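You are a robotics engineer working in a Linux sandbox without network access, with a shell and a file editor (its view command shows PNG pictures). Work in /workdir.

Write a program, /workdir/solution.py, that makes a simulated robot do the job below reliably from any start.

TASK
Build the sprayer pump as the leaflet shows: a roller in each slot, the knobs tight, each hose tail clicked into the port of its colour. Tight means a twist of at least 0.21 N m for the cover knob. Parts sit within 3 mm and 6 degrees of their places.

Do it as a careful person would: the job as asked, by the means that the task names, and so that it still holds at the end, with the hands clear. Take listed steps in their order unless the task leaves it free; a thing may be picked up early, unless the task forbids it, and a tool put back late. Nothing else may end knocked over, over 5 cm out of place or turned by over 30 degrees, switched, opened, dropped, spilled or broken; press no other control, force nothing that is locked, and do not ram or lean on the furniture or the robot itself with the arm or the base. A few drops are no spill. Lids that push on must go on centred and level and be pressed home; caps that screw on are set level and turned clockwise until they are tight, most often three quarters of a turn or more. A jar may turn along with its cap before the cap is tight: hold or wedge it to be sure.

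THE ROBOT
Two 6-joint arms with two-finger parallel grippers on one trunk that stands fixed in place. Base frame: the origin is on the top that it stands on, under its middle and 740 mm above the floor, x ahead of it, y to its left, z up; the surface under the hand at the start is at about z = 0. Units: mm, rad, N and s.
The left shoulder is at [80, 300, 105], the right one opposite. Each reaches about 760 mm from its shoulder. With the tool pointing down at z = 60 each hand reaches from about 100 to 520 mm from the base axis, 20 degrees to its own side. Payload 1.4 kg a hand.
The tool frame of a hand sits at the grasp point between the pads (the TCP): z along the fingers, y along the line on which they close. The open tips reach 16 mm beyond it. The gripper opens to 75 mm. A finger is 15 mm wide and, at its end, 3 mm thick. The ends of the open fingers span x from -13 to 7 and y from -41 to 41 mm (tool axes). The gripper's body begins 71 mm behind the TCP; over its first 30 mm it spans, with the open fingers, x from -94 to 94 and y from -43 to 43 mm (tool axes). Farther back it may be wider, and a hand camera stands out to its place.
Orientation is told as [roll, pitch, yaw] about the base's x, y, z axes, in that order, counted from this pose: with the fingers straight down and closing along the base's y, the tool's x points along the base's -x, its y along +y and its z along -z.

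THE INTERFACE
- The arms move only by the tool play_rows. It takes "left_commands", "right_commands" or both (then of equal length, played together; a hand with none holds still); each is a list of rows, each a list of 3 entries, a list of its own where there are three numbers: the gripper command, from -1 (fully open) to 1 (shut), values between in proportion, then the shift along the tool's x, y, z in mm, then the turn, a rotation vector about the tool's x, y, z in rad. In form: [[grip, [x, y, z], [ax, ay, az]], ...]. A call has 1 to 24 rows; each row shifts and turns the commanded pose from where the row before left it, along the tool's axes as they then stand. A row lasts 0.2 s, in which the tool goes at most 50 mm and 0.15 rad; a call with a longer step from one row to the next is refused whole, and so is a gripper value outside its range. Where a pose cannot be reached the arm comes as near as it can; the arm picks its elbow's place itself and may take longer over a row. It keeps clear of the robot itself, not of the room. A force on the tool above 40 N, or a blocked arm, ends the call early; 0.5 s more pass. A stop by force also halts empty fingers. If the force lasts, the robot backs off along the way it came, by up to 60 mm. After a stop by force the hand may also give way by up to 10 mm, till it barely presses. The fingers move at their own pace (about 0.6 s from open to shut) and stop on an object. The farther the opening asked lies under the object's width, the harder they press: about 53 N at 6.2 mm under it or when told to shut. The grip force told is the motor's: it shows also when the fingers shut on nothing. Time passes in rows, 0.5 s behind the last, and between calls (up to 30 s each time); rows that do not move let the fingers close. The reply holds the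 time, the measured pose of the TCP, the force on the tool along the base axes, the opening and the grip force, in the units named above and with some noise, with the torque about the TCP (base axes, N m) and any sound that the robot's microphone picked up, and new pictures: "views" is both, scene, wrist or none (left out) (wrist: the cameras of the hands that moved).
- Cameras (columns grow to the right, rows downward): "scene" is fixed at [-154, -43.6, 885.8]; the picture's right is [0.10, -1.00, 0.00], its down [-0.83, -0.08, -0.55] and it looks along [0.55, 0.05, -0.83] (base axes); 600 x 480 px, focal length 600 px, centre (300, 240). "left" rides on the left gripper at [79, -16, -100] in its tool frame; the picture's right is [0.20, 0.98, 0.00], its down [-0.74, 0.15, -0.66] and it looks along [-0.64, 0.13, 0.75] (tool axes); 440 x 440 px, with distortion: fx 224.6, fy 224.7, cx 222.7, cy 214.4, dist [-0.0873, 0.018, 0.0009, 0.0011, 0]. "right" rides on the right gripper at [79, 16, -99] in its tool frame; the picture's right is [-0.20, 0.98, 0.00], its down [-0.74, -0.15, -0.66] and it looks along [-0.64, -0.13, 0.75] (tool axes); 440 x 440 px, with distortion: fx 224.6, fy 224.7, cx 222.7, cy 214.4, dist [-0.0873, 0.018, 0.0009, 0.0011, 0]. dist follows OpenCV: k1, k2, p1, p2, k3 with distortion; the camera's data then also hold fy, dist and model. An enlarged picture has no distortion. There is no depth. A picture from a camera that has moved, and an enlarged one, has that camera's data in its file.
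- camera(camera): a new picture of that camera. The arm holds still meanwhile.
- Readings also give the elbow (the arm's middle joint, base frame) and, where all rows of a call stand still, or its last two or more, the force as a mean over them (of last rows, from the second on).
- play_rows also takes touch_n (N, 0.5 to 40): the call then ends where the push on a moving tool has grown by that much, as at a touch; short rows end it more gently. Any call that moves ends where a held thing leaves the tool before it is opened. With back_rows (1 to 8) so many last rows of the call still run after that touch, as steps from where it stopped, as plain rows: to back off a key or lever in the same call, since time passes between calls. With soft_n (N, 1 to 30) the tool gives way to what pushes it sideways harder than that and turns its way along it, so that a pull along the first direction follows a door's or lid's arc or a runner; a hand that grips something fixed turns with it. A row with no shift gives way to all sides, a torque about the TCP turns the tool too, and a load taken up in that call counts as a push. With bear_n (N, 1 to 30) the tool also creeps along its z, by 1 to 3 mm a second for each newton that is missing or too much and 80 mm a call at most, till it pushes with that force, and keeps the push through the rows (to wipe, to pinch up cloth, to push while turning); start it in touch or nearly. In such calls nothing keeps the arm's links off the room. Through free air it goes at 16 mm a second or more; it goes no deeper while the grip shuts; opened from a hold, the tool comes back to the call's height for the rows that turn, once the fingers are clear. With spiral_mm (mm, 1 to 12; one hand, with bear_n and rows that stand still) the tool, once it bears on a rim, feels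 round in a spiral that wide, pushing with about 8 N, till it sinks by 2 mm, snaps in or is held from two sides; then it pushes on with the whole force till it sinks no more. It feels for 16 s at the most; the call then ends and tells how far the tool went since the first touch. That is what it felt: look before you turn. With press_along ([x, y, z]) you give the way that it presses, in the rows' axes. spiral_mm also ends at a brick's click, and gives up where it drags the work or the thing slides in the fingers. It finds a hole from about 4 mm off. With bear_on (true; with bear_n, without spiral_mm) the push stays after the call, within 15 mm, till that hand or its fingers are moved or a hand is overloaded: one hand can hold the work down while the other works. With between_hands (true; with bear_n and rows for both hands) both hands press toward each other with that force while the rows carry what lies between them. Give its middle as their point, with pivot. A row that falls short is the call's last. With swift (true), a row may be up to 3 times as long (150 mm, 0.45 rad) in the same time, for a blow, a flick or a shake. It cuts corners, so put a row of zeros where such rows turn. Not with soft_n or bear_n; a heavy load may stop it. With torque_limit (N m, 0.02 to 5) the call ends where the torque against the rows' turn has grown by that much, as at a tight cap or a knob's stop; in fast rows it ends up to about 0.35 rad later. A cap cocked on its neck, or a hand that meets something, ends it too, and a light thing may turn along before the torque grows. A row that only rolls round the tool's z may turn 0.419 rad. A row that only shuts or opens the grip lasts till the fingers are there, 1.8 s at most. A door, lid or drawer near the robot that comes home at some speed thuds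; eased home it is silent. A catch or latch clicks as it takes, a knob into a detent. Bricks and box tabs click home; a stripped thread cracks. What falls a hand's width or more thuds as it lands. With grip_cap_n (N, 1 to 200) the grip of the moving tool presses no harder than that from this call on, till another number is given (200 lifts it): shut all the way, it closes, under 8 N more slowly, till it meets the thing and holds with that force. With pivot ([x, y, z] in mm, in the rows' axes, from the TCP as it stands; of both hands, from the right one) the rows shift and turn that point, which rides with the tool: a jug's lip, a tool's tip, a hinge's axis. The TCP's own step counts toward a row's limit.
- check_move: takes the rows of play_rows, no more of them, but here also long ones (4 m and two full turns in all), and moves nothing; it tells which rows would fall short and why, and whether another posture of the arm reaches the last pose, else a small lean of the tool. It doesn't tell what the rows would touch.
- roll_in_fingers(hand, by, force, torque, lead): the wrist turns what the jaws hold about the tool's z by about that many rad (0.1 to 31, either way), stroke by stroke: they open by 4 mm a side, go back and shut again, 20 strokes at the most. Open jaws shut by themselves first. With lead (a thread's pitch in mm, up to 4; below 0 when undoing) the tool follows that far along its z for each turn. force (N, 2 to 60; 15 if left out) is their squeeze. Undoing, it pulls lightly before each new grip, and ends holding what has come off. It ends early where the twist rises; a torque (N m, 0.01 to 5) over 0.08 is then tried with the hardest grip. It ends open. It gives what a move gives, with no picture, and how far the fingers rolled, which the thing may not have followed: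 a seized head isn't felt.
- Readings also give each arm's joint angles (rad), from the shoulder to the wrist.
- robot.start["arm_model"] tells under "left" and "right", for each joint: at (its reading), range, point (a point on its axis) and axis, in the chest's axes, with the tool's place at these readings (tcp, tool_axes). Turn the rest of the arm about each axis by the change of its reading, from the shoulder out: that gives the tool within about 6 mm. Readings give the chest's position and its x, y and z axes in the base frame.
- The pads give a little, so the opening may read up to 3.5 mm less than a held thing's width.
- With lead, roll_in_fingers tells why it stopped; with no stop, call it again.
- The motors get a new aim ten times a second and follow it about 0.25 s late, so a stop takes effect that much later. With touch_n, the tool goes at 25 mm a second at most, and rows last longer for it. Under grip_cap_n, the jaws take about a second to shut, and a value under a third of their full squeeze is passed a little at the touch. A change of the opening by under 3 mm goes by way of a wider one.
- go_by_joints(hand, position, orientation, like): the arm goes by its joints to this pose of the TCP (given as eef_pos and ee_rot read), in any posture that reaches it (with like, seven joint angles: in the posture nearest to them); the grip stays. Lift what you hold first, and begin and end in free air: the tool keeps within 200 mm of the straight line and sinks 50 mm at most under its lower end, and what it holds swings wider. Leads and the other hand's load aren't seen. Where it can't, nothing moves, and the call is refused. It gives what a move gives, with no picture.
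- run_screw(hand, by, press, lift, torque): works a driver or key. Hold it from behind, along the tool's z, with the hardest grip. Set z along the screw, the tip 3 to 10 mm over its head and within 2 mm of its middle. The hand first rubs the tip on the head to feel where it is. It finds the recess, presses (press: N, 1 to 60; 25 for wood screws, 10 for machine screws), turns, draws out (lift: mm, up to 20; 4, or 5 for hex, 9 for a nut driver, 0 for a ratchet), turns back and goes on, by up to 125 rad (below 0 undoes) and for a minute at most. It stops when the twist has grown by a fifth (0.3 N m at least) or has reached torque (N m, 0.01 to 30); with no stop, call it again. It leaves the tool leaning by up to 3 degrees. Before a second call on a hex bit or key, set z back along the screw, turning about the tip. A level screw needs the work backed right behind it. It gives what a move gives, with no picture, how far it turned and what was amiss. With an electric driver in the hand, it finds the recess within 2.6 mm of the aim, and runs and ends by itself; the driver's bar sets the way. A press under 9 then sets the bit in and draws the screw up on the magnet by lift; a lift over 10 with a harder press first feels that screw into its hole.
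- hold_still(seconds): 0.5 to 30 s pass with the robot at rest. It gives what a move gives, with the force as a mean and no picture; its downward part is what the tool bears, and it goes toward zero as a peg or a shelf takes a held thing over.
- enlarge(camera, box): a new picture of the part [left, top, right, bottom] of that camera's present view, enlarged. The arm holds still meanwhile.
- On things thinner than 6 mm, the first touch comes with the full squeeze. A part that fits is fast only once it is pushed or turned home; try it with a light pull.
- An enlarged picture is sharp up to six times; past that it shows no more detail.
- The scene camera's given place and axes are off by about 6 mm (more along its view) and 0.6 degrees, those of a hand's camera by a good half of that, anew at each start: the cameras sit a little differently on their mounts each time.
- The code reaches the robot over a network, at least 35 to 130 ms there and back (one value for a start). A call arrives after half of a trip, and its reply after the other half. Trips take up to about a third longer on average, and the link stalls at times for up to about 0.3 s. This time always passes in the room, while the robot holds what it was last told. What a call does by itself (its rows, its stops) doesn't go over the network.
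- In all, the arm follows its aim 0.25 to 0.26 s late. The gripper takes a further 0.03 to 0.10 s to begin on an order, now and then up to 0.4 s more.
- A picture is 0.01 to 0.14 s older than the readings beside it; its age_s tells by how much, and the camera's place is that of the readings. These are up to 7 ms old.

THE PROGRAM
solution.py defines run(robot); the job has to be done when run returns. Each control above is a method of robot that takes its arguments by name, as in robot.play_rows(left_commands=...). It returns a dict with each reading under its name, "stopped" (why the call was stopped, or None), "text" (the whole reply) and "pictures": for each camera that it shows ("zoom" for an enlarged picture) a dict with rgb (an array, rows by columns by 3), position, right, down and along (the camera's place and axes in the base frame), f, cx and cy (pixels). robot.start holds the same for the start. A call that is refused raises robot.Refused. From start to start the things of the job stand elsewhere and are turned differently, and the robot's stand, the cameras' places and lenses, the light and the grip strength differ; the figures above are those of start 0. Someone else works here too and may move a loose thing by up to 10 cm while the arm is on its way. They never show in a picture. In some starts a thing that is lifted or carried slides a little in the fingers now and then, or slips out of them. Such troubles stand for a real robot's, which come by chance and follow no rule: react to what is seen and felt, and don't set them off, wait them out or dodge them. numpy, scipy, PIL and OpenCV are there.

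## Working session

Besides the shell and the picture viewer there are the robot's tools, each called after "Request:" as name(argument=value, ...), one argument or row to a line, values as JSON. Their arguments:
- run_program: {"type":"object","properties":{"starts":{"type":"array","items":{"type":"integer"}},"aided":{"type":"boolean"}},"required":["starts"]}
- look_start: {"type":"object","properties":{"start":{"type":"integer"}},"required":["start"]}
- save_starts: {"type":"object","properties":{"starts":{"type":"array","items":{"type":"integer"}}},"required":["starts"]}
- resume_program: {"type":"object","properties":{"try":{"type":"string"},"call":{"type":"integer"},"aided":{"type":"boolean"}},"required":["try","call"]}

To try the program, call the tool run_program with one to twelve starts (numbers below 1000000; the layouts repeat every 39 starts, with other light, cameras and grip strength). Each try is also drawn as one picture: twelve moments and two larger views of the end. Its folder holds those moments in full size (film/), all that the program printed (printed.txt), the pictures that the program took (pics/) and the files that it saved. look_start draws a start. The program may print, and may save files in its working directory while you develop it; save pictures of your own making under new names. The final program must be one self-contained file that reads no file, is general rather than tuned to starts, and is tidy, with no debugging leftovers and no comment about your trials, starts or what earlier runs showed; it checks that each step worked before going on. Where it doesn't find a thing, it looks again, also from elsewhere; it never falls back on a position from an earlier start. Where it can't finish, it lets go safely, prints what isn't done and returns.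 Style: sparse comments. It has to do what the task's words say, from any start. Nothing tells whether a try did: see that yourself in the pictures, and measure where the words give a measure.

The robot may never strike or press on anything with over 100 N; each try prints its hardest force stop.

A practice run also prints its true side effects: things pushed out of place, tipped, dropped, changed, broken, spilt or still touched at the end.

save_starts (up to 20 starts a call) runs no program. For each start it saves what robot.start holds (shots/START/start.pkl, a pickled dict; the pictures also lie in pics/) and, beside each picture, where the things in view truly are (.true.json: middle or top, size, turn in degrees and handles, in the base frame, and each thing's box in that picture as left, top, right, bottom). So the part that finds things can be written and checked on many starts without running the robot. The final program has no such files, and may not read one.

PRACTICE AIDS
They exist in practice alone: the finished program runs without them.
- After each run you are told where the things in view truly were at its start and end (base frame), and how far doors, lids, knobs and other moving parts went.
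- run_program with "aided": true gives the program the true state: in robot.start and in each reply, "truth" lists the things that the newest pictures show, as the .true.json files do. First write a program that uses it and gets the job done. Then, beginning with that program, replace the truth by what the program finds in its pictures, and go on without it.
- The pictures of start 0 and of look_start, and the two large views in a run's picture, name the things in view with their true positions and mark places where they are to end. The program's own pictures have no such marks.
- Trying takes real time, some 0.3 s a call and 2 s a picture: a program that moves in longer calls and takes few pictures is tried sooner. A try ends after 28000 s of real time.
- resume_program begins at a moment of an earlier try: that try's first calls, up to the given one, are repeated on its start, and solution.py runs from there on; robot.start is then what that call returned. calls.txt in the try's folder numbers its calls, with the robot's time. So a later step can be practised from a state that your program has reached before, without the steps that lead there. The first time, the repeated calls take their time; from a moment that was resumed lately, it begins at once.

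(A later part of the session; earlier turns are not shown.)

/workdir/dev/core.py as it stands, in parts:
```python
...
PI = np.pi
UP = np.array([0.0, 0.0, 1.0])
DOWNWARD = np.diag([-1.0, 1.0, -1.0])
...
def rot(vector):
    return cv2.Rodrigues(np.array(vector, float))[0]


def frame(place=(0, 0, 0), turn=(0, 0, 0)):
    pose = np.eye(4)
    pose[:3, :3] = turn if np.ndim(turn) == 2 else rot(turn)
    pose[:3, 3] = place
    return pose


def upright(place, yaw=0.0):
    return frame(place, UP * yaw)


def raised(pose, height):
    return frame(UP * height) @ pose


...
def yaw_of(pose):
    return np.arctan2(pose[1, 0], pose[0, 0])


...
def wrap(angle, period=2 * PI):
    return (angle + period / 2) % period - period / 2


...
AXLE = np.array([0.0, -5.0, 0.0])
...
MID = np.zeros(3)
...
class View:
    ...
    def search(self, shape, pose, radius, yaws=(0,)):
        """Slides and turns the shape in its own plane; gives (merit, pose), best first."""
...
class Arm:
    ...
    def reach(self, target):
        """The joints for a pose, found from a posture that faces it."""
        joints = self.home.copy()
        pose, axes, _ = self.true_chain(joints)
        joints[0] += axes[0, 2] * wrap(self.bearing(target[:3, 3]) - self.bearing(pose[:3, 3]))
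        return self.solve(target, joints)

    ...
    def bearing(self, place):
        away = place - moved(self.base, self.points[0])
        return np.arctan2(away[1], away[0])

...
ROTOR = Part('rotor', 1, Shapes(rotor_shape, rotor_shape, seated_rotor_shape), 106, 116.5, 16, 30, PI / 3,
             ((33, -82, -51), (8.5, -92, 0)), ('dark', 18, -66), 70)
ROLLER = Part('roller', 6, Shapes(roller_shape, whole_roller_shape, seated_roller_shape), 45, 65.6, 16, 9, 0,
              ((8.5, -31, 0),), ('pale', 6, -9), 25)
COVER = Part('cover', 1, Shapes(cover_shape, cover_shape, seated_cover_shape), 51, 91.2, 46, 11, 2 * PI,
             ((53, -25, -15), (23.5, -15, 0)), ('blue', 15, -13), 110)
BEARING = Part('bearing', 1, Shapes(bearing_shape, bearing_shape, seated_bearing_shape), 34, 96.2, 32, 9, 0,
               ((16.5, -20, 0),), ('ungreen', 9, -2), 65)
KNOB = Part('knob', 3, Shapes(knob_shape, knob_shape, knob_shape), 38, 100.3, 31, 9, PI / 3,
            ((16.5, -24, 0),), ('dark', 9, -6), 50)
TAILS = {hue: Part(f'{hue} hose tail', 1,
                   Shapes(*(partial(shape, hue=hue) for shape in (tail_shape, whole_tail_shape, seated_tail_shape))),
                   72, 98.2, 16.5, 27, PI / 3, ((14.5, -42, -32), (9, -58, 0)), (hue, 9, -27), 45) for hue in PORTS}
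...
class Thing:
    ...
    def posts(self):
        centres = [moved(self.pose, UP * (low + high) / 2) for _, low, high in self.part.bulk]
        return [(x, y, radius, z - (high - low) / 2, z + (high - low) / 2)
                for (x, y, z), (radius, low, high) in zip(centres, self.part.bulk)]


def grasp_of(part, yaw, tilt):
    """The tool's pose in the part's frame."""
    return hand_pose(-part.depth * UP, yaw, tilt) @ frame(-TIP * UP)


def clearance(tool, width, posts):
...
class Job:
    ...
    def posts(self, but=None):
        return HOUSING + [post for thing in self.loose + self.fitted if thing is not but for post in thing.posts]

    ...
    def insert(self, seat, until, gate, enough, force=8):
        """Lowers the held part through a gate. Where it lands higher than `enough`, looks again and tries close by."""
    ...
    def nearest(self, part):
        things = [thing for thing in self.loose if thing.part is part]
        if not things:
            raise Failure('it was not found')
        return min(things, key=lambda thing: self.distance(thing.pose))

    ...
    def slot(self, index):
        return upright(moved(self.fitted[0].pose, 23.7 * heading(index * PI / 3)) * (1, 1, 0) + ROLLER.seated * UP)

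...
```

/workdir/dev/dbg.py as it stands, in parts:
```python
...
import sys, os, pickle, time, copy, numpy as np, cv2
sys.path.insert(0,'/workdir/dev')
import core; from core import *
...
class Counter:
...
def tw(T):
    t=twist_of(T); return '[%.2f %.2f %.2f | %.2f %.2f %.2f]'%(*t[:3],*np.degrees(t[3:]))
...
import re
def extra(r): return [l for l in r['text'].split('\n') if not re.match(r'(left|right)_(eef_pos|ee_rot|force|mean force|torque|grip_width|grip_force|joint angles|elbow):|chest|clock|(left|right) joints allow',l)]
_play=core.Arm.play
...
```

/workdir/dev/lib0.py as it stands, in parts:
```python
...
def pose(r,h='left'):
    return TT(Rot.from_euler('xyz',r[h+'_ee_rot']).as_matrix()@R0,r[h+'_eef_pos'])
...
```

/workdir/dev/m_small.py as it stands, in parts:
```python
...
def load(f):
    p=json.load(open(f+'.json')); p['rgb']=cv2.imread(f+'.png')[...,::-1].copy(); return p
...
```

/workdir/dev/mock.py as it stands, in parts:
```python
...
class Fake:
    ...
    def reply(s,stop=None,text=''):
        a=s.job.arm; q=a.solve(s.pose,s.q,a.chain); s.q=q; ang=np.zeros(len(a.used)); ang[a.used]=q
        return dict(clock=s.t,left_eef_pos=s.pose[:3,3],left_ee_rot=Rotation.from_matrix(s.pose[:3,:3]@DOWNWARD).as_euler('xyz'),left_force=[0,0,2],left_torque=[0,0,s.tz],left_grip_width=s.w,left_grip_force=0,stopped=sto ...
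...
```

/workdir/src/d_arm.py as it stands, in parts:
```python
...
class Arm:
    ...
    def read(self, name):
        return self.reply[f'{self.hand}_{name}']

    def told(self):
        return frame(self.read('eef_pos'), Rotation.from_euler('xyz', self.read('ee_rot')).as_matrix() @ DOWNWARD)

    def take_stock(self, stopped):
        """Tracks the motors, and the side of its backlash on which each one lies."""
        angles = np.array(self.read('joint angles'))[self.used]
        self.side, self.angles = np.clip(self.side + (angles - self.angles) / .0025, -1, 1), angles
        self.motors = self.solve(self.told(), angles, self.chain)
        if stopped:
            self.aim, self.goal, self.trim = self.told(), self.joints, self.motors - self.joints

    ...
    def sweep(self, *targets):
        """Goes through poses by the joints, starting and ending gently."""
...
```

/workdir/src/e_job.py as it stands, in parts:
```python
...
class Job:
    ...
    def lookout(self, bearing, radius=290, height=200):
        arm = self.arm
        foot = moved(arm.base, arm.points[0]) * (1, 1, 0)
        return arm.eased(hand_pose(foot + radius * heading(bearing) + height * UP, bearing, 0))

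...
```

```bash
cd /workdir && cat > dev/bench.py <<'EOF'
"""planning bench: calibrated arms from logs + true layout"""
import sys,re,glob,pickle,time; sys.path.insert(0,'/workdir/dev')
import numpy as np, core
from core import *
np.set_printoptions(suppress=True,precision=2,linewidth=200)
class R:
    def __init__(s,n): s.start=pickle.load(open(f'/workdir/shots/{n}/start.pkl','rb'))
def cal(n):
    d=sorted(glob.glob(f'/workdir/runs/02[56]_start{n}/dbg.txt'))[-1]
    l=[l for l in open(d) if l.startswith('  cal')][-1]
    off=np.radians(np.array(re.search(r'off \[(.*?)\]',l)[1].split(),float))
    fl=np.array(re.search(r'flange \[(.*?)\]',l)[1].replace('|','').split(),float)
    x,y,z,yaw,a,b=map(float,re.search(r'base \((\S+) (\S+) (\S+) yaw (\S+) lean (\S+) (\S+)\)',l).groups())
    P=frame((x,y,z),rot(np.radians([-b,a,0]))@rot(UP*np.radians(yaw)))
    return off,frame(fl[:3],np.radians(fl[3:])),inv(P)
def layout():
    T=[Thing(ROTOR,upright((-185.5,60.5,106)))]
    T+=[Thing(ROLLER,upright((u,v,45))) for u in (-266,-216,-166) for v in (-34,-86)]
    T+=[Thing(COVER,upright((204,44,51))),Thing(BEARING,upright((-60,-110,34)))]
    T+=[Thing(KNOB,upright((u,-80,38))) for u in (150,211,274)]
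    T+=[Thing(TAILS[h],upright((u,-110.5,72))) for h,u in (('green',10),('red',70))]
    return T
def make(n,extra=None):
    job=Job(R(n)); a=job.arm; a.offsets,a.flange,a.base=cal(n)
    if extra is not None: a.offsets=a.offsets+np.radians(extra)
    job.loose=layout(); return job
def margin(a,T):
    q=a.reach(T); m=np.minimum(q-a.limits[:,0],a.limits[:,1]-q); return '%.2f(j%d) e%.2f'%(m.min(),m.argmin(),q[2])
def put(job,thing,seat): job.loose.remove(thing); thing.pose=seat; job.fitted.append(thing)
def describe(job,thing,g,e,low,high):
    a=job.arm; b=a.bearing
    return 'tilt %5.2f swing %5.2f %5.2f'%(np.arcsin(g[2,0])*np.sign(1),*(wrap(yaw_of(P@g@frame(MID,DOWNWARD))-b(P[:3,3])) for P in(thing.pose,e)))+' room %4.1f'%clearance(raised(e,low)@g,thing.part.width+8,job.posts(thing))+' pick '+margin(a,raised(thing.pose@g,22))+' seat '+margin(a,raised(e@g,high))
EOF
cat > tmp/b1.py <<'EOF'
import sys; sys.path.insert(0,'/workdir/dev')
from bench import *
for n in (13,1,0):
    job=make(n); a=job.arm
    print('start',n,np.degrees(a.offsets))
    put(job,job.nearest(ROTOR),upright(AXLE+ROTOR.seated*UP))
    R_=job.nearest(ROLLER)
    for idx in (4,5,0,3,1,2):
        seat=job.slot(idx)
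        print(' slot',idx,seat[:2,3])
        for tilt in np.arange(-.36,.8,.12):
            out=[]
            for yaw in np.arange(48)*PI/24:
                tool=raised(seat,11.5)@grasp_of(ROLLER,yaw,tilt)
                sw=wrap(yaw-a.bearing(seat[:3,3]))
                if abs(sw)>2.3: continue
                room=min(clearance(tool,16+m,job.posts(R_)) for m in (0,8))
                if room>0:
                    q=a.reach(raised(tool,24)); m=np.minimum(q-a.limits[:,0],a.limits[:,1]-q)
                    if m.min()>0: out.append((sw,room,m.min()))
            if out:
                o=np.array(sorted(out)); k=o[:,2].argmax()
                print('   tilt %5.2f n %d swing %.2f..%.2f best margin %.2f at swing %.2f room %.1f'%(tilt,len(o),o[0,0],o[-1,0],o[k,2],o[k,0],o[k,1]))
EOF
python3 tmp/b1.py
```

```text
start 13 [ 2.18  1.05 -1.01 -5.47  0.17  1.45]
 slot 4 [-11.85 -25.52]
   tilt -0.36 n 2 swing 1.53..2.19 best margin 0.14 at swing 2.19 room 1.2
   tilt -0.24 n 6 swing 1.53..2.19 best margin 0.24 at swing 2.05 room 0.2
   tilt -0.12 n 7 swing 1.40..2.19 best margin 0.19 at swing 2.05 room 2.0
   tilt  0.00 n 6 swing 1.53..2.19 best margin 0.11 at swing 2.05 room 2.9
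   tilt  0.12 n 2 swing 1.92..2.05 best margin 0.03 at swing 1.92 room 1.0
   tilt  0.36 n 1 swing -0.69..-0.69 best margin 0.40 at swing -0.69 room 0.9
   tilt  0.48 n 7 swing -1.09..-0.30 best margin 0.65 at swing -0.30 room 0.1
 slot 5 [ 11.85 -25.52]
   tilt -0.36 n 2 swing -1.81..-1.68 best margin 0.19 at swing -1.81 room 0.8
   tilt -0.24 n 5 swing -2.21..-1.68 best margin 0.22 at swing -1.94 room 1.0
   tilt -0.12 n 4 swing -2.07..-1.68 best margin 0.17 at swing -1.94 room 2.4
   tilt  0.00 n 3 swing -2.07..-1.81 best margin 0.10 at swing -1.94 room 2.8
   tilt  0.36 n 1 swing 0.41..0.41 best margin 0.47 at swing 0.41 room 0.9
   tilt  0.48 n 7 swing 0.02..0.81 best margin 0.68 at swing 0.02 room 0.1
 slot 0 [23.7 -5. ]
   tilt -0.36 n 1 swing -1.65..-1.65 best margin 0.05 at swing -1.65 room 0.7
   tilt -0.24 n 3 swing -2.17..-1.65 best margin 0.19 at swing -2.04 room 0.7
   tilt -0.12 n 6 swing -2.17..-1.52 best margin 0.14 at swing -2.04 room 2.4
   tilt  0.00 n 6 swing -2.04..-1.39 best margin 0.07 at swing -2.04 room 2.9
   tilt  0.12 n 6 swing -1.78..-1.12 best margin 0.05 at swing -1.12 room 1.0
   tilt  0.24 n 1 swing -1.52..-1.52 best margin 0.02 at swing -1.52 room 0.1
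   tilt  0.36 n 1 swing 1.49..1.49 best margin 0.03 at swing 1.49 room 0.9
   tilt  0.48 n 4 swing 1.10..1.49 best margin 0.29 at swing 1.10 room 0.1
 slot 3 [-23.7  -5. ]
   tilt -0.36 n 2 swing 2.03..2.17 best margin 0.29 at swing 2.03 room 0.4
   tilt -0.24 n 4 swing 1.77..2.17 best margin 0.22 at swing 2.03 room 1.1
   tilt -0.12 n 5 swing 1.64..2.17 best margin 0.15 at swing 2.03 room 2.4
   tilt  0.00 n 6 swing 1.51..2.17 best margin 0.06 at swing 2.03 room 2.9
   tilt  0.12 n 7 swing 0.86..1.64 best margin 0.05 at swing 0.86 room 1.0
   tilt  0.24 n 3 swing 1.25..1.51 best margin 0.09 at swing 1.25 room 0.1
   tilt  0.48 n 1 swing -1.37..-1.37 best margin 0.09 at swing -1.37 room 0.1
 slot 1 [11.85 15.52]
   tilt -0.36 n 1 swing -1.67..-1.67 best margin 0.01 at swing -1.67 room 0.5
   tilt -0.24 n 1 swing -1.67..-1.67 best margin 0.01 at swing -1.67 room 0.2
   tilt  0.12 n 5 swing -0.62..-0.10 best margin 0.01 at swing -0.10 room 1.0
   tilt  0.24 n 3 swing -0.75..-0.49 best margin 0.21 at swing -0.49 room 0.1
 slot 2 [-11.85  15.52]
   tilt  0.24 n 3 swing 0.24..0.50 best margin 0.23 at swing 0.24 room 0.1
start 1 [ 0.33  1.12 -0.52 -3.52 -0.73 -5.8 ]
 slot 4 [-11.85 -25.52]
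   tilt -0.36 n 3 swing 1.41..2.19 best margin 0.08 at swing 1.54 room 0.8
   tilt -0.24 n 6 swing 1.41..2.06 best margin 0.25 at swing 1.93 room 0.7
   tilt -0.12 n 6 swing 1.41..2.06 best margin 0.20 at swing 1.93 room 2.4
   tilt  0.00 n 5 swing 1.54..2.06 best margin 0.15 at swing 1.80 room 2.9
   tilt  0.12 n 1 swing 1.93..1.93 best margin 0.08 at swing 1.93 room 1.0
   tilt  0.36 n 1 swing -0.69..-0.69 best margin 0.46 at swing -0.69 room 0.9
   tilt  0.48 n 7 swing -1.08..-0.29 best margin 0.71 at swing -0.29 room 0.1
 slot 5 [ 11.85 -25.52]
   tilt -0.36 n 2 swing -1.80..-1.67 best margin 0.24 at swing -1.80 room 0.8
   tilt -0.24 n 5 swing -2.19..-1.67 best margin 0.31 at swing -2.06 room 0.7
   tilt -0.12 n 5 swing -2.19..-1.67 best margin 0.25 at swing -2.06 room 2.4
   tilt  0.00 n 4 swing -2.19..-1.80 best margin 0.17 at swing -2.06 room 2.9
   tilt  0.12 n 1 swing -2.19..-2.19 best margin 0.01 at swing -2.19 room 1.0
   tilt  0.36 n 1 swing 0.42..0.42 best margin 0.53 at swing 0.42 room 0.9
   tilt  0.48 n 7 swing 0.03..0.82 best margin 0.74 at swing 0.03 room 0.1
 slot 0 [23.7 -5. ]
   tilt -0.36 n 3 swing -2.29..-1.51 best margin 0.11 at swing -1.64 room 0.7
   tilt -0.24 n 5 swing -2.29..-1.51 best margin 0.29 at swing -2.03 room 0.7
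   tilt -0.12 n 8 swing -2.29..-1.37 best margin 0.21 at swing -2.03 room 2.4
   tilt  0.00 n 12 swing -2.16..-0.72 best margin 0.14 at swing -2.03 room 2.9
   tilt  0.12 n 9 swing -2.16..-1.11 best margin 0.13 at swing -1.11 room 1.0
   tilt  0.24 n 3 swing -1.77..-1.51 best margin 0.10 at swing -1.51 room 0.1
   tilt  0.36 n 1 swing 1.51..1.51 best margin 0.09 at swing 1.51 room 0.9
   tilt  0.48 n 4 swing 1.11..1.51 best margin 0.34 at swing 1.11 room 0.1
 slot 3 [-23.7  -5. ]
   tilt -0.36 n 2 swing 2.04..2.17 best margin 0.16 at swing 2.04 room 0.4
   tilt -0.24 n 3 swing 1.78..2.04 best margin 0.23 at swing 1.91 room 0.7
   tilt -0.12 n 6 swing 1.39..2.04 best margin 0.18 at swing 1.91 room 2.4
   tilt  0.00 n 9 swing 1.00..2.04 best margin 0.12 at swing 1.91 room 2.9
   tilt  0.12 n 9 swing 0.86..1.91 best margin 0.13 at swing 0.86 room 1.0
   tilt  0.24 n 3 swing 1.26..1.52 best margin 0.16 at swing 1.26 room 0.1
   tilt  0.48 n 2 swing -1.49..-1.36 best margin 0.16 at swing -1.36 room 0.1
 slot 1 [11.85 15.52]
   tilt -0.36 n 1 swing -1.66..-1.66 best margin 0.08 at swing -1.66 room 0.5
   tilt -0.24 n 2 swing -1.66..-1.53 best margin 0.07 at swing -1.66 room 0.2
   tilt -0.12 n 2 swing -1.66..-1.53 best margin 0.07 at swing -1.66 room 0.0
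   tilt  0.00 n 2 swing -1.53..-1.40 best margin 0.03 at swing -1.53 room 0.4
   tilt  0.12 n 9 swing -1.14..-0.09 best margin 0.10 at swing -0.09 room 1.0
   tilt  0.24 n 3 swing -0.74..-0.48 best margin 0.28 at swing -0.48 room 0.1
 slot 2 [-11.85  15.52]
   tilt  0.12 n 9 swing -0.15..0.90 best margin 0.09 at swing 0.12 room 2.2
   tilt  0.24 n 3 swing 0.25..0.51 best margin 0.30 at swing 0.25 room 0.1
start 0 [-0.23  0.94 -0.55  0.26 -1.19  0.14]
 slot 4 [-11.85 -25.52]
   tilt -0.36 n 3 swing 1.45..2.23 best margin 0.17 at swing 1.58 room 0.8
   tilt -0.24 n 7 swing 1.45..2.23 best margin 0.32 at swing 1.97 room 0.7
   tilt -0.12 n 6 swing 1.45..2.10 best margin 0.27 at swing 1.97 room 2.4
   tilt  0.00 n 5 swing 1.58..2.10 best margin 0.21 at swing 1.84 room 2.9
   tilt  0.12 n 2 swing 1.97..2.10 best margin 0.15 at swing 1.97 room 1.0
   tilt  0.36 n 1 swing -0.65..-0.65 best margin 0.53 at swing -0.65 room 0.9
   tilt  0.48 n 7 swing -1.04..-0.25 best margin 0.77 at swing -0.25 room 0.1
 slot 5 [ 11.85 -25.52]
   tilt -0.36 n 2 swing -1.76..-1.63 best margin 0.28 at swing -1.76 room 0.8
   tilt -0.24 n 5 swing -2.15..-1.63 best margin 0.32 at swing -1.89 room 1.0
   tilt -0.12 n 5 swing -2.15..-1.63 best margin 0.27 at swing -1.89 room 2.4
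   tilt  0.00 n 4 swing -2.15..-1.76 best margin 0.22 at swing -1.89 room 2.8
   tilt  0.36 n 1 swing 0.46..0.46 best margin 0.57 at swing 0.46 room 0.9
   tilt  0.48 n 7 swing 0.07..0.86 best margin 0.79 at swing 0.07 room 0.1
 slot 0 [23.7 -5. ]
   tilt -0.36 n 3 swing -2.25..-1.47 best margin 0.15 at swing -1.60 room 0.7
   tilt -0.24 n 5 swing -2.12..-1.34 best margin 0.27 at swing -1.99 room 0.7
   tilt -0.12 n 9 swing -2.12..-1.07 best margin 0.24 at swing -1.86 room 1.2
   tilt  0.00 n 12 swing -2.12..-0.68 best margin 0.19 at swing -1.86 room 2.9
   tilt  0.12 n 8 swing -1.99..-1.07 best margin 0.20 at swing -1.07 room 1.0
   tilt  0.24 n 3 swing -1.73..-1.47 best margin 0.17 at swing -1.47 room 0.1
   tilt  0.36 n 1 swing 1.54..1.54 best margin 0.14 at swing 1.54 room 0.9
   tilt  0.48 n 5 swing 1.15..1.68 best margin 0.38 at swing 1.15 room 0.1
 slot 3 [-23.7  -5. ]
   tilt -0.36 n 3 swing 1.42..2.21 best margin 0.23 at swing 2.08 room 0.4
   tilt -0.24 n 6 swing 1.29..2.21 best margin 0.31 at swing 1.95 room 0.7
   tilt -0.12 n 9 swing 1.16..2.21 best margin 0.25 at swing 1.95 room 2.4
   tilt  0.00 n 13 swing 0.51..2.08 best margin 0.19 at swing 1.95 room 2.9
   tilt  0.12 n 9 swing 0.90..1.95 best margin 0.20 at swing 0.90 room 1.0
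   tilt  0.24 n 3 swing 1.29..1.56 best margin 0.21 at swing 1.29 room 0.1
   tilt  0.36 n 1 swing -1.72..-1.72 best margin 0.04 at swing -1.72 room 0.9
   tilt  0.48 n 3 swing -1.59..-1.32 best margin 0.25 at swing -1.32 room 0.1
 slot 1 [11.85 15.52]
   tilt -0.36 n 2 swing -1.62..-1.49 best margin 0.12 at swing -1.62 room 0.5
   tilt -0.24 n 2 swing -1.62..-1.49 best margin 0.13 at swing -1.62 room 0.2
   tilt -0.12 n 3 swing -1.62..-1.36 best margin 0.13 at swing -1.62 room 0.0
   tilt  0.00 n 6 swing -1.49..-0.84 best margin 0.10 at swing -1.49 room 0.4
   tilt  0.12 n 9 swing -1.10..-0.05 best margin 0.18 at swing -0.05 room 1.0
   tilt  0.24 n 3 swing -0.71..-0.45 best margin 0.36 at swing -0.45 room 0.1
 slot 2 [-11.85  15.52]
   tilt -0.24 n 1 swing 1.46..1.46 best margin 0.03 at swing 1.46 room 0.2
   tilt -0.12 n 2 swing 1.33..1.46 best margin 0.06 at swing 1.46 room 0.0
   tilt  0.00 n 4 swing 0.94..1.33 best margin 0.07 at swing 1.33 room 0.4
   tilt  0.12 n 9 swing -0.11..0.94 best margin 0.17 at swing 0.02 room 2.2
   tilt  0.24 n 3 swing 0.28..0.54 best margin 0.37 at swing 0.28 room 0.1
```

```bash
cd /workdir && cat solution.py && cp solution.py tmp/sol_dev.py && cat > solution.py <<'EOF'
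import sys; sys.path.insert(0,'/workdir/dev')
from dbg import *
def gbj(arm,pose):
    t=arm.reply['clock']
    r=arm.robot.go_by_joints(hand='left',position=pose[:3,3].tolist(),orientation=Rotation.from_matrix(pose[:3,:3]@DOWNWARD).as_euler('xyz').tolist(),like=list(arm.read('joint angles')))
    arm.reply=r; arm.take_stock(False); arm.aim=pose
    print('gbj dt %.2f'%(r['clock']-t),'told-aim',tw(inv(pose)@arm.told()),r['stopped'],extra(r))
def rep(arm,n): print(n,'told-aim',tw(inv(arm.aim)@arm.told()))
def run(robot):
    robot=Counter(robot); job=Job(robot); arm=job.arm
    def tour():
        for b,r in((-.6,290),(-1.3,330),(0,330),(-.6,290)):
            arm.sweep(job.lookout(b,r)); rep(arm,'  tour')
    tour()
    gbj(arm,arm.aim)
    tour()
    for k in range(2):
        arm.aim=arm.aim@frame(MID,(0,0,.06))   # make my belief wrong on purpose
        arm.sweep(job.lookout(-1.3,330)); rep(arm,'wrong')
        gbj(arm,arm.told() if k else arm.aim)
        tour()
EOF
```

```text
import sys; sys.path.insert(0,'/workdir/dev')
from dbg import *
def run(robot):
    core.run(Counter(robot))
```

Request:
run_program(
  starts=[0,13],
  aided=true,
)

```text
start 0: the program ran to its end; ended at 62 s after 21 calls; force stops 0; side effects: none; picture: runs/027_start0/film.png
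truly, at the start (base frame, mm): rotor middle [537.0, 134.0, 60.0], turned -135.0 degrees; roller middle [527.0, 258.0, 30.0], turned -135.0 degrees; roller middle [491.0, 223.0, 30.0], turned -135.0 degrees; roller middle [456.0, 187.0, 30.0], turned -135.0 degrees; roller middle [490.0, 295.0, 30.0], turned -135.0 degrees; roller middle [455.0, 260.0, 30.0], turned -135.0 degrees; roller middle [419.0, 224.0, 30.0], turned -135.0 degrees; pump cover middle [261.0, -140.0, 39.0], turned -135.0 degrees; bearing middle [329.0, 166.0, 24.0], turned -135.0 degrees; cover knob middle [202.0, -4.0, 26.0], turned -135.0 degrees; cover knob middle [158.0, -47.0, 26.0], turned -135.0 degrees; cover knob middle [114.0, -91.0, 26.0], turned -135.0 degrees; green hose tail middle [279.0, 117.0, 43.0], turned -135.0 degrees; red hose tail middle [237.0, 74.0, 43.0], turned -135.0 degrees; lid middle [315.0, -428.0, 173.0], turned -135.0 degrees; spray can middle [315.0, -428.0, 89.0], turned -135.0 degrees
truly, at the end (base frame, mm): rotor middle [537.0, 134.0, 60.0], turned -135.0 degrees; roller middle [527.0, 258.0, 30.0], turned -135.0 degrees; roller middle [456.0, 187.0, 30.0], turned -135.0 degrees; roller middle [490.0, 295.0, 30.0], turned -135.0 degrees; roller middle [455.0, 260.0, 30.0], turned -135.0 degrees; roller middle [419.0, 224.0, 30.0], turned -135.0 degrees; pump cover middle [261.0, -140.0, 39.0], turned -135.0 degrees; bearing middle [329.0, 166.0, 24.0], turned -135.0 degrees; cover knob middle [202.0, -4.0, 26.0], turned -135.0 degrees; cover knob middle [158.0, -47.0, 26.0], turned -135.0 degrees; cover knob middle [114.0, -91.0, 26.0], turned -135.0 degrees; green hose tail middle [279.0, 117.0, 43.0], turned -135.0 degrees; red hose tail middle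 [237.0, 74.0, 43.0], turned -135.0 degrees; lid middle [315.0, -428.0, 173.0], turned -135.0 degrees; spray can middle [315.0, -428.0, 89.0], turned -135.0 degrees; pump body middle [370.0, 40.0, 49.0], turned -135.0 degrees
  tour told-aim [-0.61 -0.81 1.25 | 0.41 0.11 -0.50]
  tour told-aim [2.77 0.20 0.76 | 0.45 0.23 -0.28]
  tour told-aim [0.94 -0.10 0.90 | -0.35 0.34 -0.28]
  tour told-aim [-1.10 3.46 0.03 | 0.02 -0.06 -0.45]
gbj dt 0.80 told-aim [-0.80 0.19 0.58 | 0.13 0.00 0.06] None []
  tour told-aim [-0.72 0.13 0.56 | 0.13 0.00 0.06]
  tour told-aim [1.58 -1.58 -2.24 | 0.20 0.23 0.33]
  tour told-aim [0.61 0.90 -0.05 | -0.41 0.06 -0.50]
  tour told-aim [-2.05 1.09 1.05 | 0.08 -0.17 -0.17]
wrong told-aim [-8.36 6.99 0.30 | -0.02 -0.20 -3.78]
gbj dt 0.80 told-aim [0.96 -1.73 0.69 | 0.33 0.63 -0.78] None []
  tour told-aim [-1.38 -1.50 0.50 | 0.05 -0.29 -0.28]
  tour told-aim [-0.32 -1.67 0.80 | 0.27 0.34 -0.06]
  tour told-aim [-1.90 0.90 1.08 | -0.38 -0.06 -0.39]
  tour told-aim [-2.05 -0.46 2.07 | 0.08 -0.23 0.11]
wrong told-aim [-10.55 6.88 0.83 | -0.02 -0.20 -3.78]
gbj dt 0.80 told-aim [0.09 -0.19 0.08 | 0.06 -0.00 0.00] None []
  tour told-aim [-2.94 -0.84 2.06 | 0.09 -0.29 -0.39]
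  tour told-aim [-0.73 -1.23 -1.26 | 0.40 -0.29 0.00]
  tour told-aim [2.79 1.50 0.45 | -0.38 0.29 -0.39]
  tour told-aim [1.32 0.09 2.17 | 0.14 -0.17 0.11]

start 13: the program ran to its end; ended at 62 s after 21 calls; force stops 0; side effects: none; picture: runs/027_start13/film.png
truly, at the start (base frame, mm): rotor middle [537.0, 134.0, 60.0], turned -135.0 degrees; roller middle [527.0, 258.0, 30.0], turned -135.0 degrees; roller middle [491.0, 223.0, 30.0], turned -135.0 degrees; roller middle [456.0, 187.0, 30.0], turned -135.0 degrees; roller middle [490.0, 295.0, 30.0], turned -135.0 degrees; roller middle [455.0, 260.0, 30.0], turned -135.0 degrees; roller middle [419.0, 224.0, 30.0], turned -135.0 degrees; pump cover middle [261.0, -140.0, 39.0], turned -135.0 degrees; bearing middle [329.0, 166.0, 24.0], turned -135.0 degrees; cover knob middle [202.0, -4.0, 26.0], turned -135.0 degrees; cover knob middle [158.0, -47.0, 26.0], turned -135.0 degrees; cover knob middle [114.0, -91.0, 26.0], turned -135.0 degrees; green hose tail middle [279.0, 117.0, 43.0], turned -135.0 degrees; red hose tail middle [237.0, 74.0, 43.0], turned -135.0 degrees; lid middle [315.0, -428.0, 173.0], turned -135.0 degrees; spray can middle [315.0, -428.0, 89.0], turned -135.0 degrees
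truly, at the end (base frame, mm): rotor middle [537.0, 134.0, 60.0], turned -135.0 degrees; roller middle [527.0, 258.0, 30.0], turned -135.0 degrees; roller middle [491.0, 223.0, 30.0], turned -135.0 degrees; roller middle [456.0, 187.0, 30.0], turned -135.0 degrees; roller middle [490.0, 295.0, 30.0], turned -135.0 degrees; roller middle [455.0, 260.0, 30.0], turned -135.0 degrees; roller middle [419.0, 224.0, 30.0], turned -135.0 degrees; pump cover middle [261.0, -140.0, 39.0], turned -135.0 degrees; bearing middle [329.0, 166.0, 24.0], turned -135.0 degrees; cover knob middle [202.0, -4.0, 26.0], turned -135.0 degrees; cover knob middle [158.0, -47.0, 26.0], turned -135.0 degrees; cover knob middle [114.0, -91.0, 26.0], turned -135.0 degrees; green hose tail middle [279.0, 117.0, 43.0], turned -135.0 degrees; red hose tail middle [237.0, 74.0, 43.0], turned -135.0 degrees; lid middle [315.0, -428.0, 173.0], turned -135.0 degrees; spray can middle [315.0, -428.0, 89.0], turned -135.0 degrees
  tour told-aim [1.43 0.55 0.00 | 0.42 0.46 0.11]
  tour told-aim [0.64 0.43 -2.01 | 0.23 0.34 -0.00]
  tour told-aim [1.96 -0.70 0.45 | -0.29 0.52 -0.50]
  tour told-aim [-0.90 -0.50 1.21 | 0.31 -0.29 0.39]
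gbj dt 0.70 told-aim [-1.44 -0.30 0.92 | 0.29 -0.40 0.28] None []
  tour told-aim [-1.57 -0.24 0.74 | 0.29 -0.40 0.28]
  tour told-aim [-0.31 -1.00 -1.47 | 0.06 -0.29 0.22]
  tour told-aim [1.84 -0.40 1.61 | -0.35 0.63 -0.28]
  tour told-aim [-2.60 0.57 -0.98 | 0.31 -0.46 0.11]
wrong told-aim [-11.95 6.90 -0.47 | -0.08 -0.88 -3.49]
gbj dt 0.80 told-aim [-0.14 -0.19 1.06 | 0.17 0.46 -0.95] None []
  tour told-aim [-1.60 -0.58 -0.07 | -0.08 -0.34 -0.39]
  tour told-aim [1.40 0.35 -0.75 | 0.20 0.17 0.11]
  tour told-aim [-0.19 -0.70 0.05 | -0.35 0.34 -0.28]
  tour told-aim [-1.10 0.11 1.15 | 0.43 -0.29 0.39]
wrong told-aim [-11.54 6.67 0.04 | -0.11 -0.88 -3.16]
gbj dt 0.80 told-aim [0.66 -0.30 1.28 | 0.01 0.29 0.05] None []
  tour told-aim [-1.80 0.34 1.20 | -0.31 -0.06 -0.39]
  tour told-aim [0.68 1.59 -0.48 | 0.26 0.11 0.11]
  tour told-aim [1.28 -0.60 0.61 | -0.21 0.34 -0.39]
  tour told-aim [-2.30 0.04 1.00 | 0.37 -0.40 0.39]
```

```bash
cd /workdir && cp tmp/sol_dev.py solution.py && cat > tmp/s1.py <<'EOF'
import re,glob,numpy as np,sys
np.set_printoptions(suppress=True,precision=2,linewidth=200)
R={}
for d in sorted(glob.glob('/workdir/runs/%s_start*'%sys.argv[1])):
    L=open(d+'/dbg.txt').read().split('\n')
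    for i,l in enumerate(L):
        if l.startswith('  SEATT'):
            j=i-1
            while 'SEATV' not in L[j]: j-=1
            m=re.search(r'SEATV (\w+) v(\d+) merit (\S+) off \[(.*)\]',L[j]); off=np.array(m[4].split(),float)
            t=re.search(r'est seat \((\S+) (\S+) (\S+) .* true \[(.*?)\]',l); est=np.array(t.groups()[:3],float); tr=np.array(t[4].split(),float)
            R.setdefault(m[1],[]).append((float(m[3]),*off[:2],*(tr-est)[:2],np.hypot(tr[0],tr[1]+5),np.hypot(est[0]+off[0],est[1]+off[1]+5),int(d.split('start')[1]),int(m[2])))
for k,v in R.items():
    v=np.array(v); print(k,len(v),'merit',np.percentile(v[:,0],[0,10,50]),'|off|',np.percentile(np.hypot(v[:,1],v[:,2]),[50,90,100]))
v=np.array(R['roller']); print(v[np.argsort(-np.hypot(v[:,1],v[:,2]))][:14]); print(np.std(v[:,5]-v[:,6]),np.mean(v[:,5]-v[:,6]), np.sort(v[:,5]))
EOF
python3 tmp/s1.py 026; grep -n -A14 "STEP roller 3" runs/026_start3/dbg.txt | head -5; grep -n -B22 -A12 "SEAT roller False" runs/026_start3/dbg.txt | cut -c1-220
```

```text
rotor 12 merit [0.86 0.86 0.89] |off| [0.66 1.32 2.72]
roller 62 merit [0.92 0.97 1.  ] |off| [0.98 1.77 5.18]
cover 9 merit [0.53 0.53 0.54] |off| [0.63 0.89 0.89]
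bearing 9 merit [0.92 0.94 0.96] |off| [0.69 1.8  1.99]
knob 26 merit [0.72 0.78 0.86] |off| [1.5  2.46 2.95]
tail 16 merit [0.77 0.78 0.85] |off| [0.9  1.42 1.65]
[[ 1.    5.12  0.78  4.71  0.24 29.   29.41  3.   64.  ]
 [ 1.   -2.18 -1.25 -1.3  -1.48 25.75 26.   19.   53.  ]
 [ 1.    1.39 -1.58  1.01 -2.22 26.03 25.65  1.   43.  ]
 [ 0.99  1.94 -0.4   0.16 -1.45 24.03 22.22 17.   71.  ]
 [ 0.99  1.04 -1.55 -0.48 -0.52 24.03 25.62  2.   61.  ]
 [ 0.96  0.35 -1.81 -0.55 -1.62 25.09 25.67 17.   43.  ]
 [ 1.    1.78  0.    0.22 -0.78 22.81 24.31 14.   80.  ]
 [ 0.98  1.32 -1.05  0.59  0.82 24.54 26.52  2.   43.  ]
 [ 0.94  0.84 -1.45  0.23 -0.96 24.8  25.52 14.   43.  ]
 [ 1.    1.05  1.2   0.59 -0.11 23.3  22.86 15.   72.  ]
 [ 1.    1.41 -0.08  0.53 -1.4  23.3  22.44  5.   72.  ]
 [ 1.    1.39  0.09 -0.15 -0.64 22.63 24.14 16.   62.  ]
 [ 1.   -0.86 -0.99 -1.01 -1.72 25.75 25.04 14.   52.  ]
 [ 0.95  0.98 -0.87 -0.31 -0.69 24.8  25.6  19.   43.  ]]
0.752558367065568 -0.3358119185663689 [22.63 22.63 22.63 22.81 22.81 22.81 23.06 23.06 23.06 23.06 23.06 23.06 23.06 23.06 23.3  23.3  23.3  23.3  23.3  23.3  23.5  23.5  23.5  23.78 23.78 23.85 23.85 23.85 23.85 24.   24.   24.   24.01
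 24.01 24.01 24.01 24.03 24.03 24.03 24.03 24.03 24.29 24.54 24.54 24.54 24.54 24.7  24.7  24.7  24.8  24.8  24.8  24.8  24.8  24.8  24.8  24.97 25.09 25.75 25.75 26.03 29.  ]
300:STEP roller 3 call 180 t 219 20:24:36
301-PLAN roller (-166.34 -34.21 45.00 yaw -1.1 lean 0.00 0.00) -> (24.16 -5.05 65.60 yaw 157.5 lean 0.00 0.00) tilt 0.00 swing 1.03 -2.02 room -8.6 cpu 2.7
302- 181  225.9 n15 tip  -165.8 -33.6  86.2 lag   1.3  -0.6   1.2 |  -0.3   0.1   0.3 F   1.9  -3.0   0.0 Tz 0.05 s0 -1.0 w 38.0 0.1  
303-  fit v53 roller (-165.58 -34.33 44.24 yaw -1.1 lean -0.11 -0.09) d [-0.14 0.76 -0.76 | 0.09 -0.11 -0.01] share 1.00 n 38
304-  LOC roller share 1.00 n 38
339- 208  255.5 n1  foot  23.9  -4.9  67.5 lag  -0.1   0.8   2.8 |  -0.0   0.6  -0.1 F   0.1  -1.4   2.8 Tz 0.03 s0 1.0 w 14.4 57.9  
340- 209  256.2 n1  foot  23.9  -4.6  67.4 lag  -0.1   1.1   2.7 |  -0.0   0.6  -0.1 F   0.1  -0.4   3.1 Tz -0.03 s0 1.0 w 14.4 57.5  
341- 210  257.0 n1  foot  24.2  -5.8  65.9 lag   0.3   0.1   1.1 |  -0.3   0.6  -0.1 F  -0.3   3.4   1.9 Tz 0.00 s0 1.0 w 14.4 57.9  
342- 211  257.8 n1  foot  24.2  -6.1  63.6 lag   0.2  -0.2   1.3 |  -0.3   0.6  -0.1 F  -1.0   3.8   2.6 Tz -0.03 s0 1.0 w 14.4 57.9  
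343- 212  258.6 n1  foot  24.4  -6.1  61.0 lag   0.5  -0.2   0.8 |  -0.3   0.6  -0.1 F  -0.2  -0.4   0.8 Tz 0.00 s0 1.0 w 14.4 57.3  
344- 213  259.4 n1  foot  25.5  -5.5  59.6 lag   1.6   0.2   1.9 |  -0.2   0.5  -0.2 F   0.0   1.3   2.4 Tz -0.03 s0 1.0 w 14.4 58.1  
345- 214  260.1 n1  foot  24.7  -5.5  56.6 lag   0.7   0.3   1.2 |  -0.1   0.5  -0.1 F   0.2   1.0   2.2 Tz -0.01 s0 0.6 w 14.4 58.1  
346- 215  260.9 n1  foot  24.6  -6.3  53.0 lag   0.7  -0.5  -0.1 |  -0.2   0.6  -0.1 F  -0.0   3.6   2.3 Tz 0.01 s0 0.6 w 14.4 58.4  
347- 216  261.7 n1  foot  25.1  -6.5  51.1 lag   1.2  -0.7   0.3 |  -0.2   0.6  -0.2 F  -0.7   2.0   2.3 Tz 0.00 s0 0.6 w 14.4 58.4  
348- 217  262.5 n1  foot  25.0  -5.6  50.1 lag   1.1   0.2   1.6 |  -0.2   0.5  -0.2 F   1.2  -4.9  -0.3 Tz -0.01 s0 -0.2 w 14.4 58.0  
349- 218  263.3 n1  foot  24.9  -5.8  48.2 lag   0.9   0.0   2.2 |  -0.2   0.5  -0.2 F   0.2   0.4   2.0 Tz -0.02 s0 -1.0 w 14.4 57.4  
350- 219  264.1 n1  foot  24.7  -5.9  45.5 lag   0.8  -0.1   1.5 |  -0.2   0.6  -0.2 F   0.2  -0.6   2.6 Tz -0.01 s0 -1.0 w 14.4 58.4  
351-  RET lower 10.742611373792194
352-  RET insert 
353- 220  265.4 n3  foot  24.5  -5.5  44.7 lag   0.4   0.1   0.7 |   0.0   0.4  -0.0 F   0.9   7.2   5.0 Tz 0.00 s0 -1.0 w 24.3 0.1  
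354- 221  266.8 n4  tip   25.4  -2.6  83.1 lag   0.2   3.0  -0.5 |   0.5  -0.1  -0.0 F  -0.2  -5.8  -2.3 Tz -0.01 s0 0.6 w 24.3 0.0  
355- 224  277.8 n48 tip    0.7  11.9 139.9 lag   2.9  -0.6   1.1 |   0.0   0.1  -0.9 F   2.2  -8.9  -4.4 Tz -0.11 s0 -1.0 w 24.3 0.0  
356-  SEATV roller v62 merit 1.00 off [ 5.03  0.76 -0.  ]
357- 227  285.3 n31 tip   49.2  15.4 139.5 lag   0.4   0.1   0.6 |   0.1  -0.6   0.5 F  -1.4  -6.0  -2.8 Tz 0.04 s0 1.0 w 24.3 0.1  
358-  SEATV roller v63 merit 1.00 off [ 6.08  0.84 -0.  ]
359- 229  289.5 n17 tip   23.7  26.0 139.5 lag   1.3  -2.5   0.5 |  -0.3   0.5  -0.6 F   0.4   5.1   4.4 Tz -0.04 s0 -1.0 w 24.3 0.1  
360-  SEATV roller v64 merit 1.00 off [ 5.12  0.78 -0.  ]
361:  SEAT roller False
362-  SEATT roller est seat (24.29 -5.64 65.80 yaw 157.6 lean 0.03 0.06) true [29.  -5.4 50. ] 159.0 0 [34.0, 65.0]
363-RECOVER
364-   T rotor [ 0.7 -5.4 70. ] yaw 0.0 tilt 0 [24.0, 116.0]
365-   T roller [-265.2  -35.1   30. ] yaw 0.0 tilt 0 [14.0, 45.0]
366-   T roller [-215.   -35.9   30. ] yaw 0.0 tilt 0 [14.0, 45.0]
367-   T roller [29.  -5.4 50. ] yaw 159.0 tilt 0 [34.0, 65.0]
368-   T roller [-265.2  -87.5   30. ] yaw 0.0 tilt 0 [14.0, 45.0]
369-   T roller [-11.3 -26.   50. ] yaw 33.0 tilt 0 [34.0, 65.0]
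370-   T roller [ 12.7 -26.   50. ] yaw 217.0 tilt 0 [34.0, 65.0]
371-   T pump cover [204.4  58.2  39. ] yaw 0.0 tilt 0 [26.0, 51.0]
372-   T bearing [ -60.1 -110.1   24. ] yaw 0.0 tilt 0 [14.0, 34.0]
373-   T cover knob [149.9 -79.7  26. ] yaw 0.0 tilt 0 [14.0, 38.0]
```

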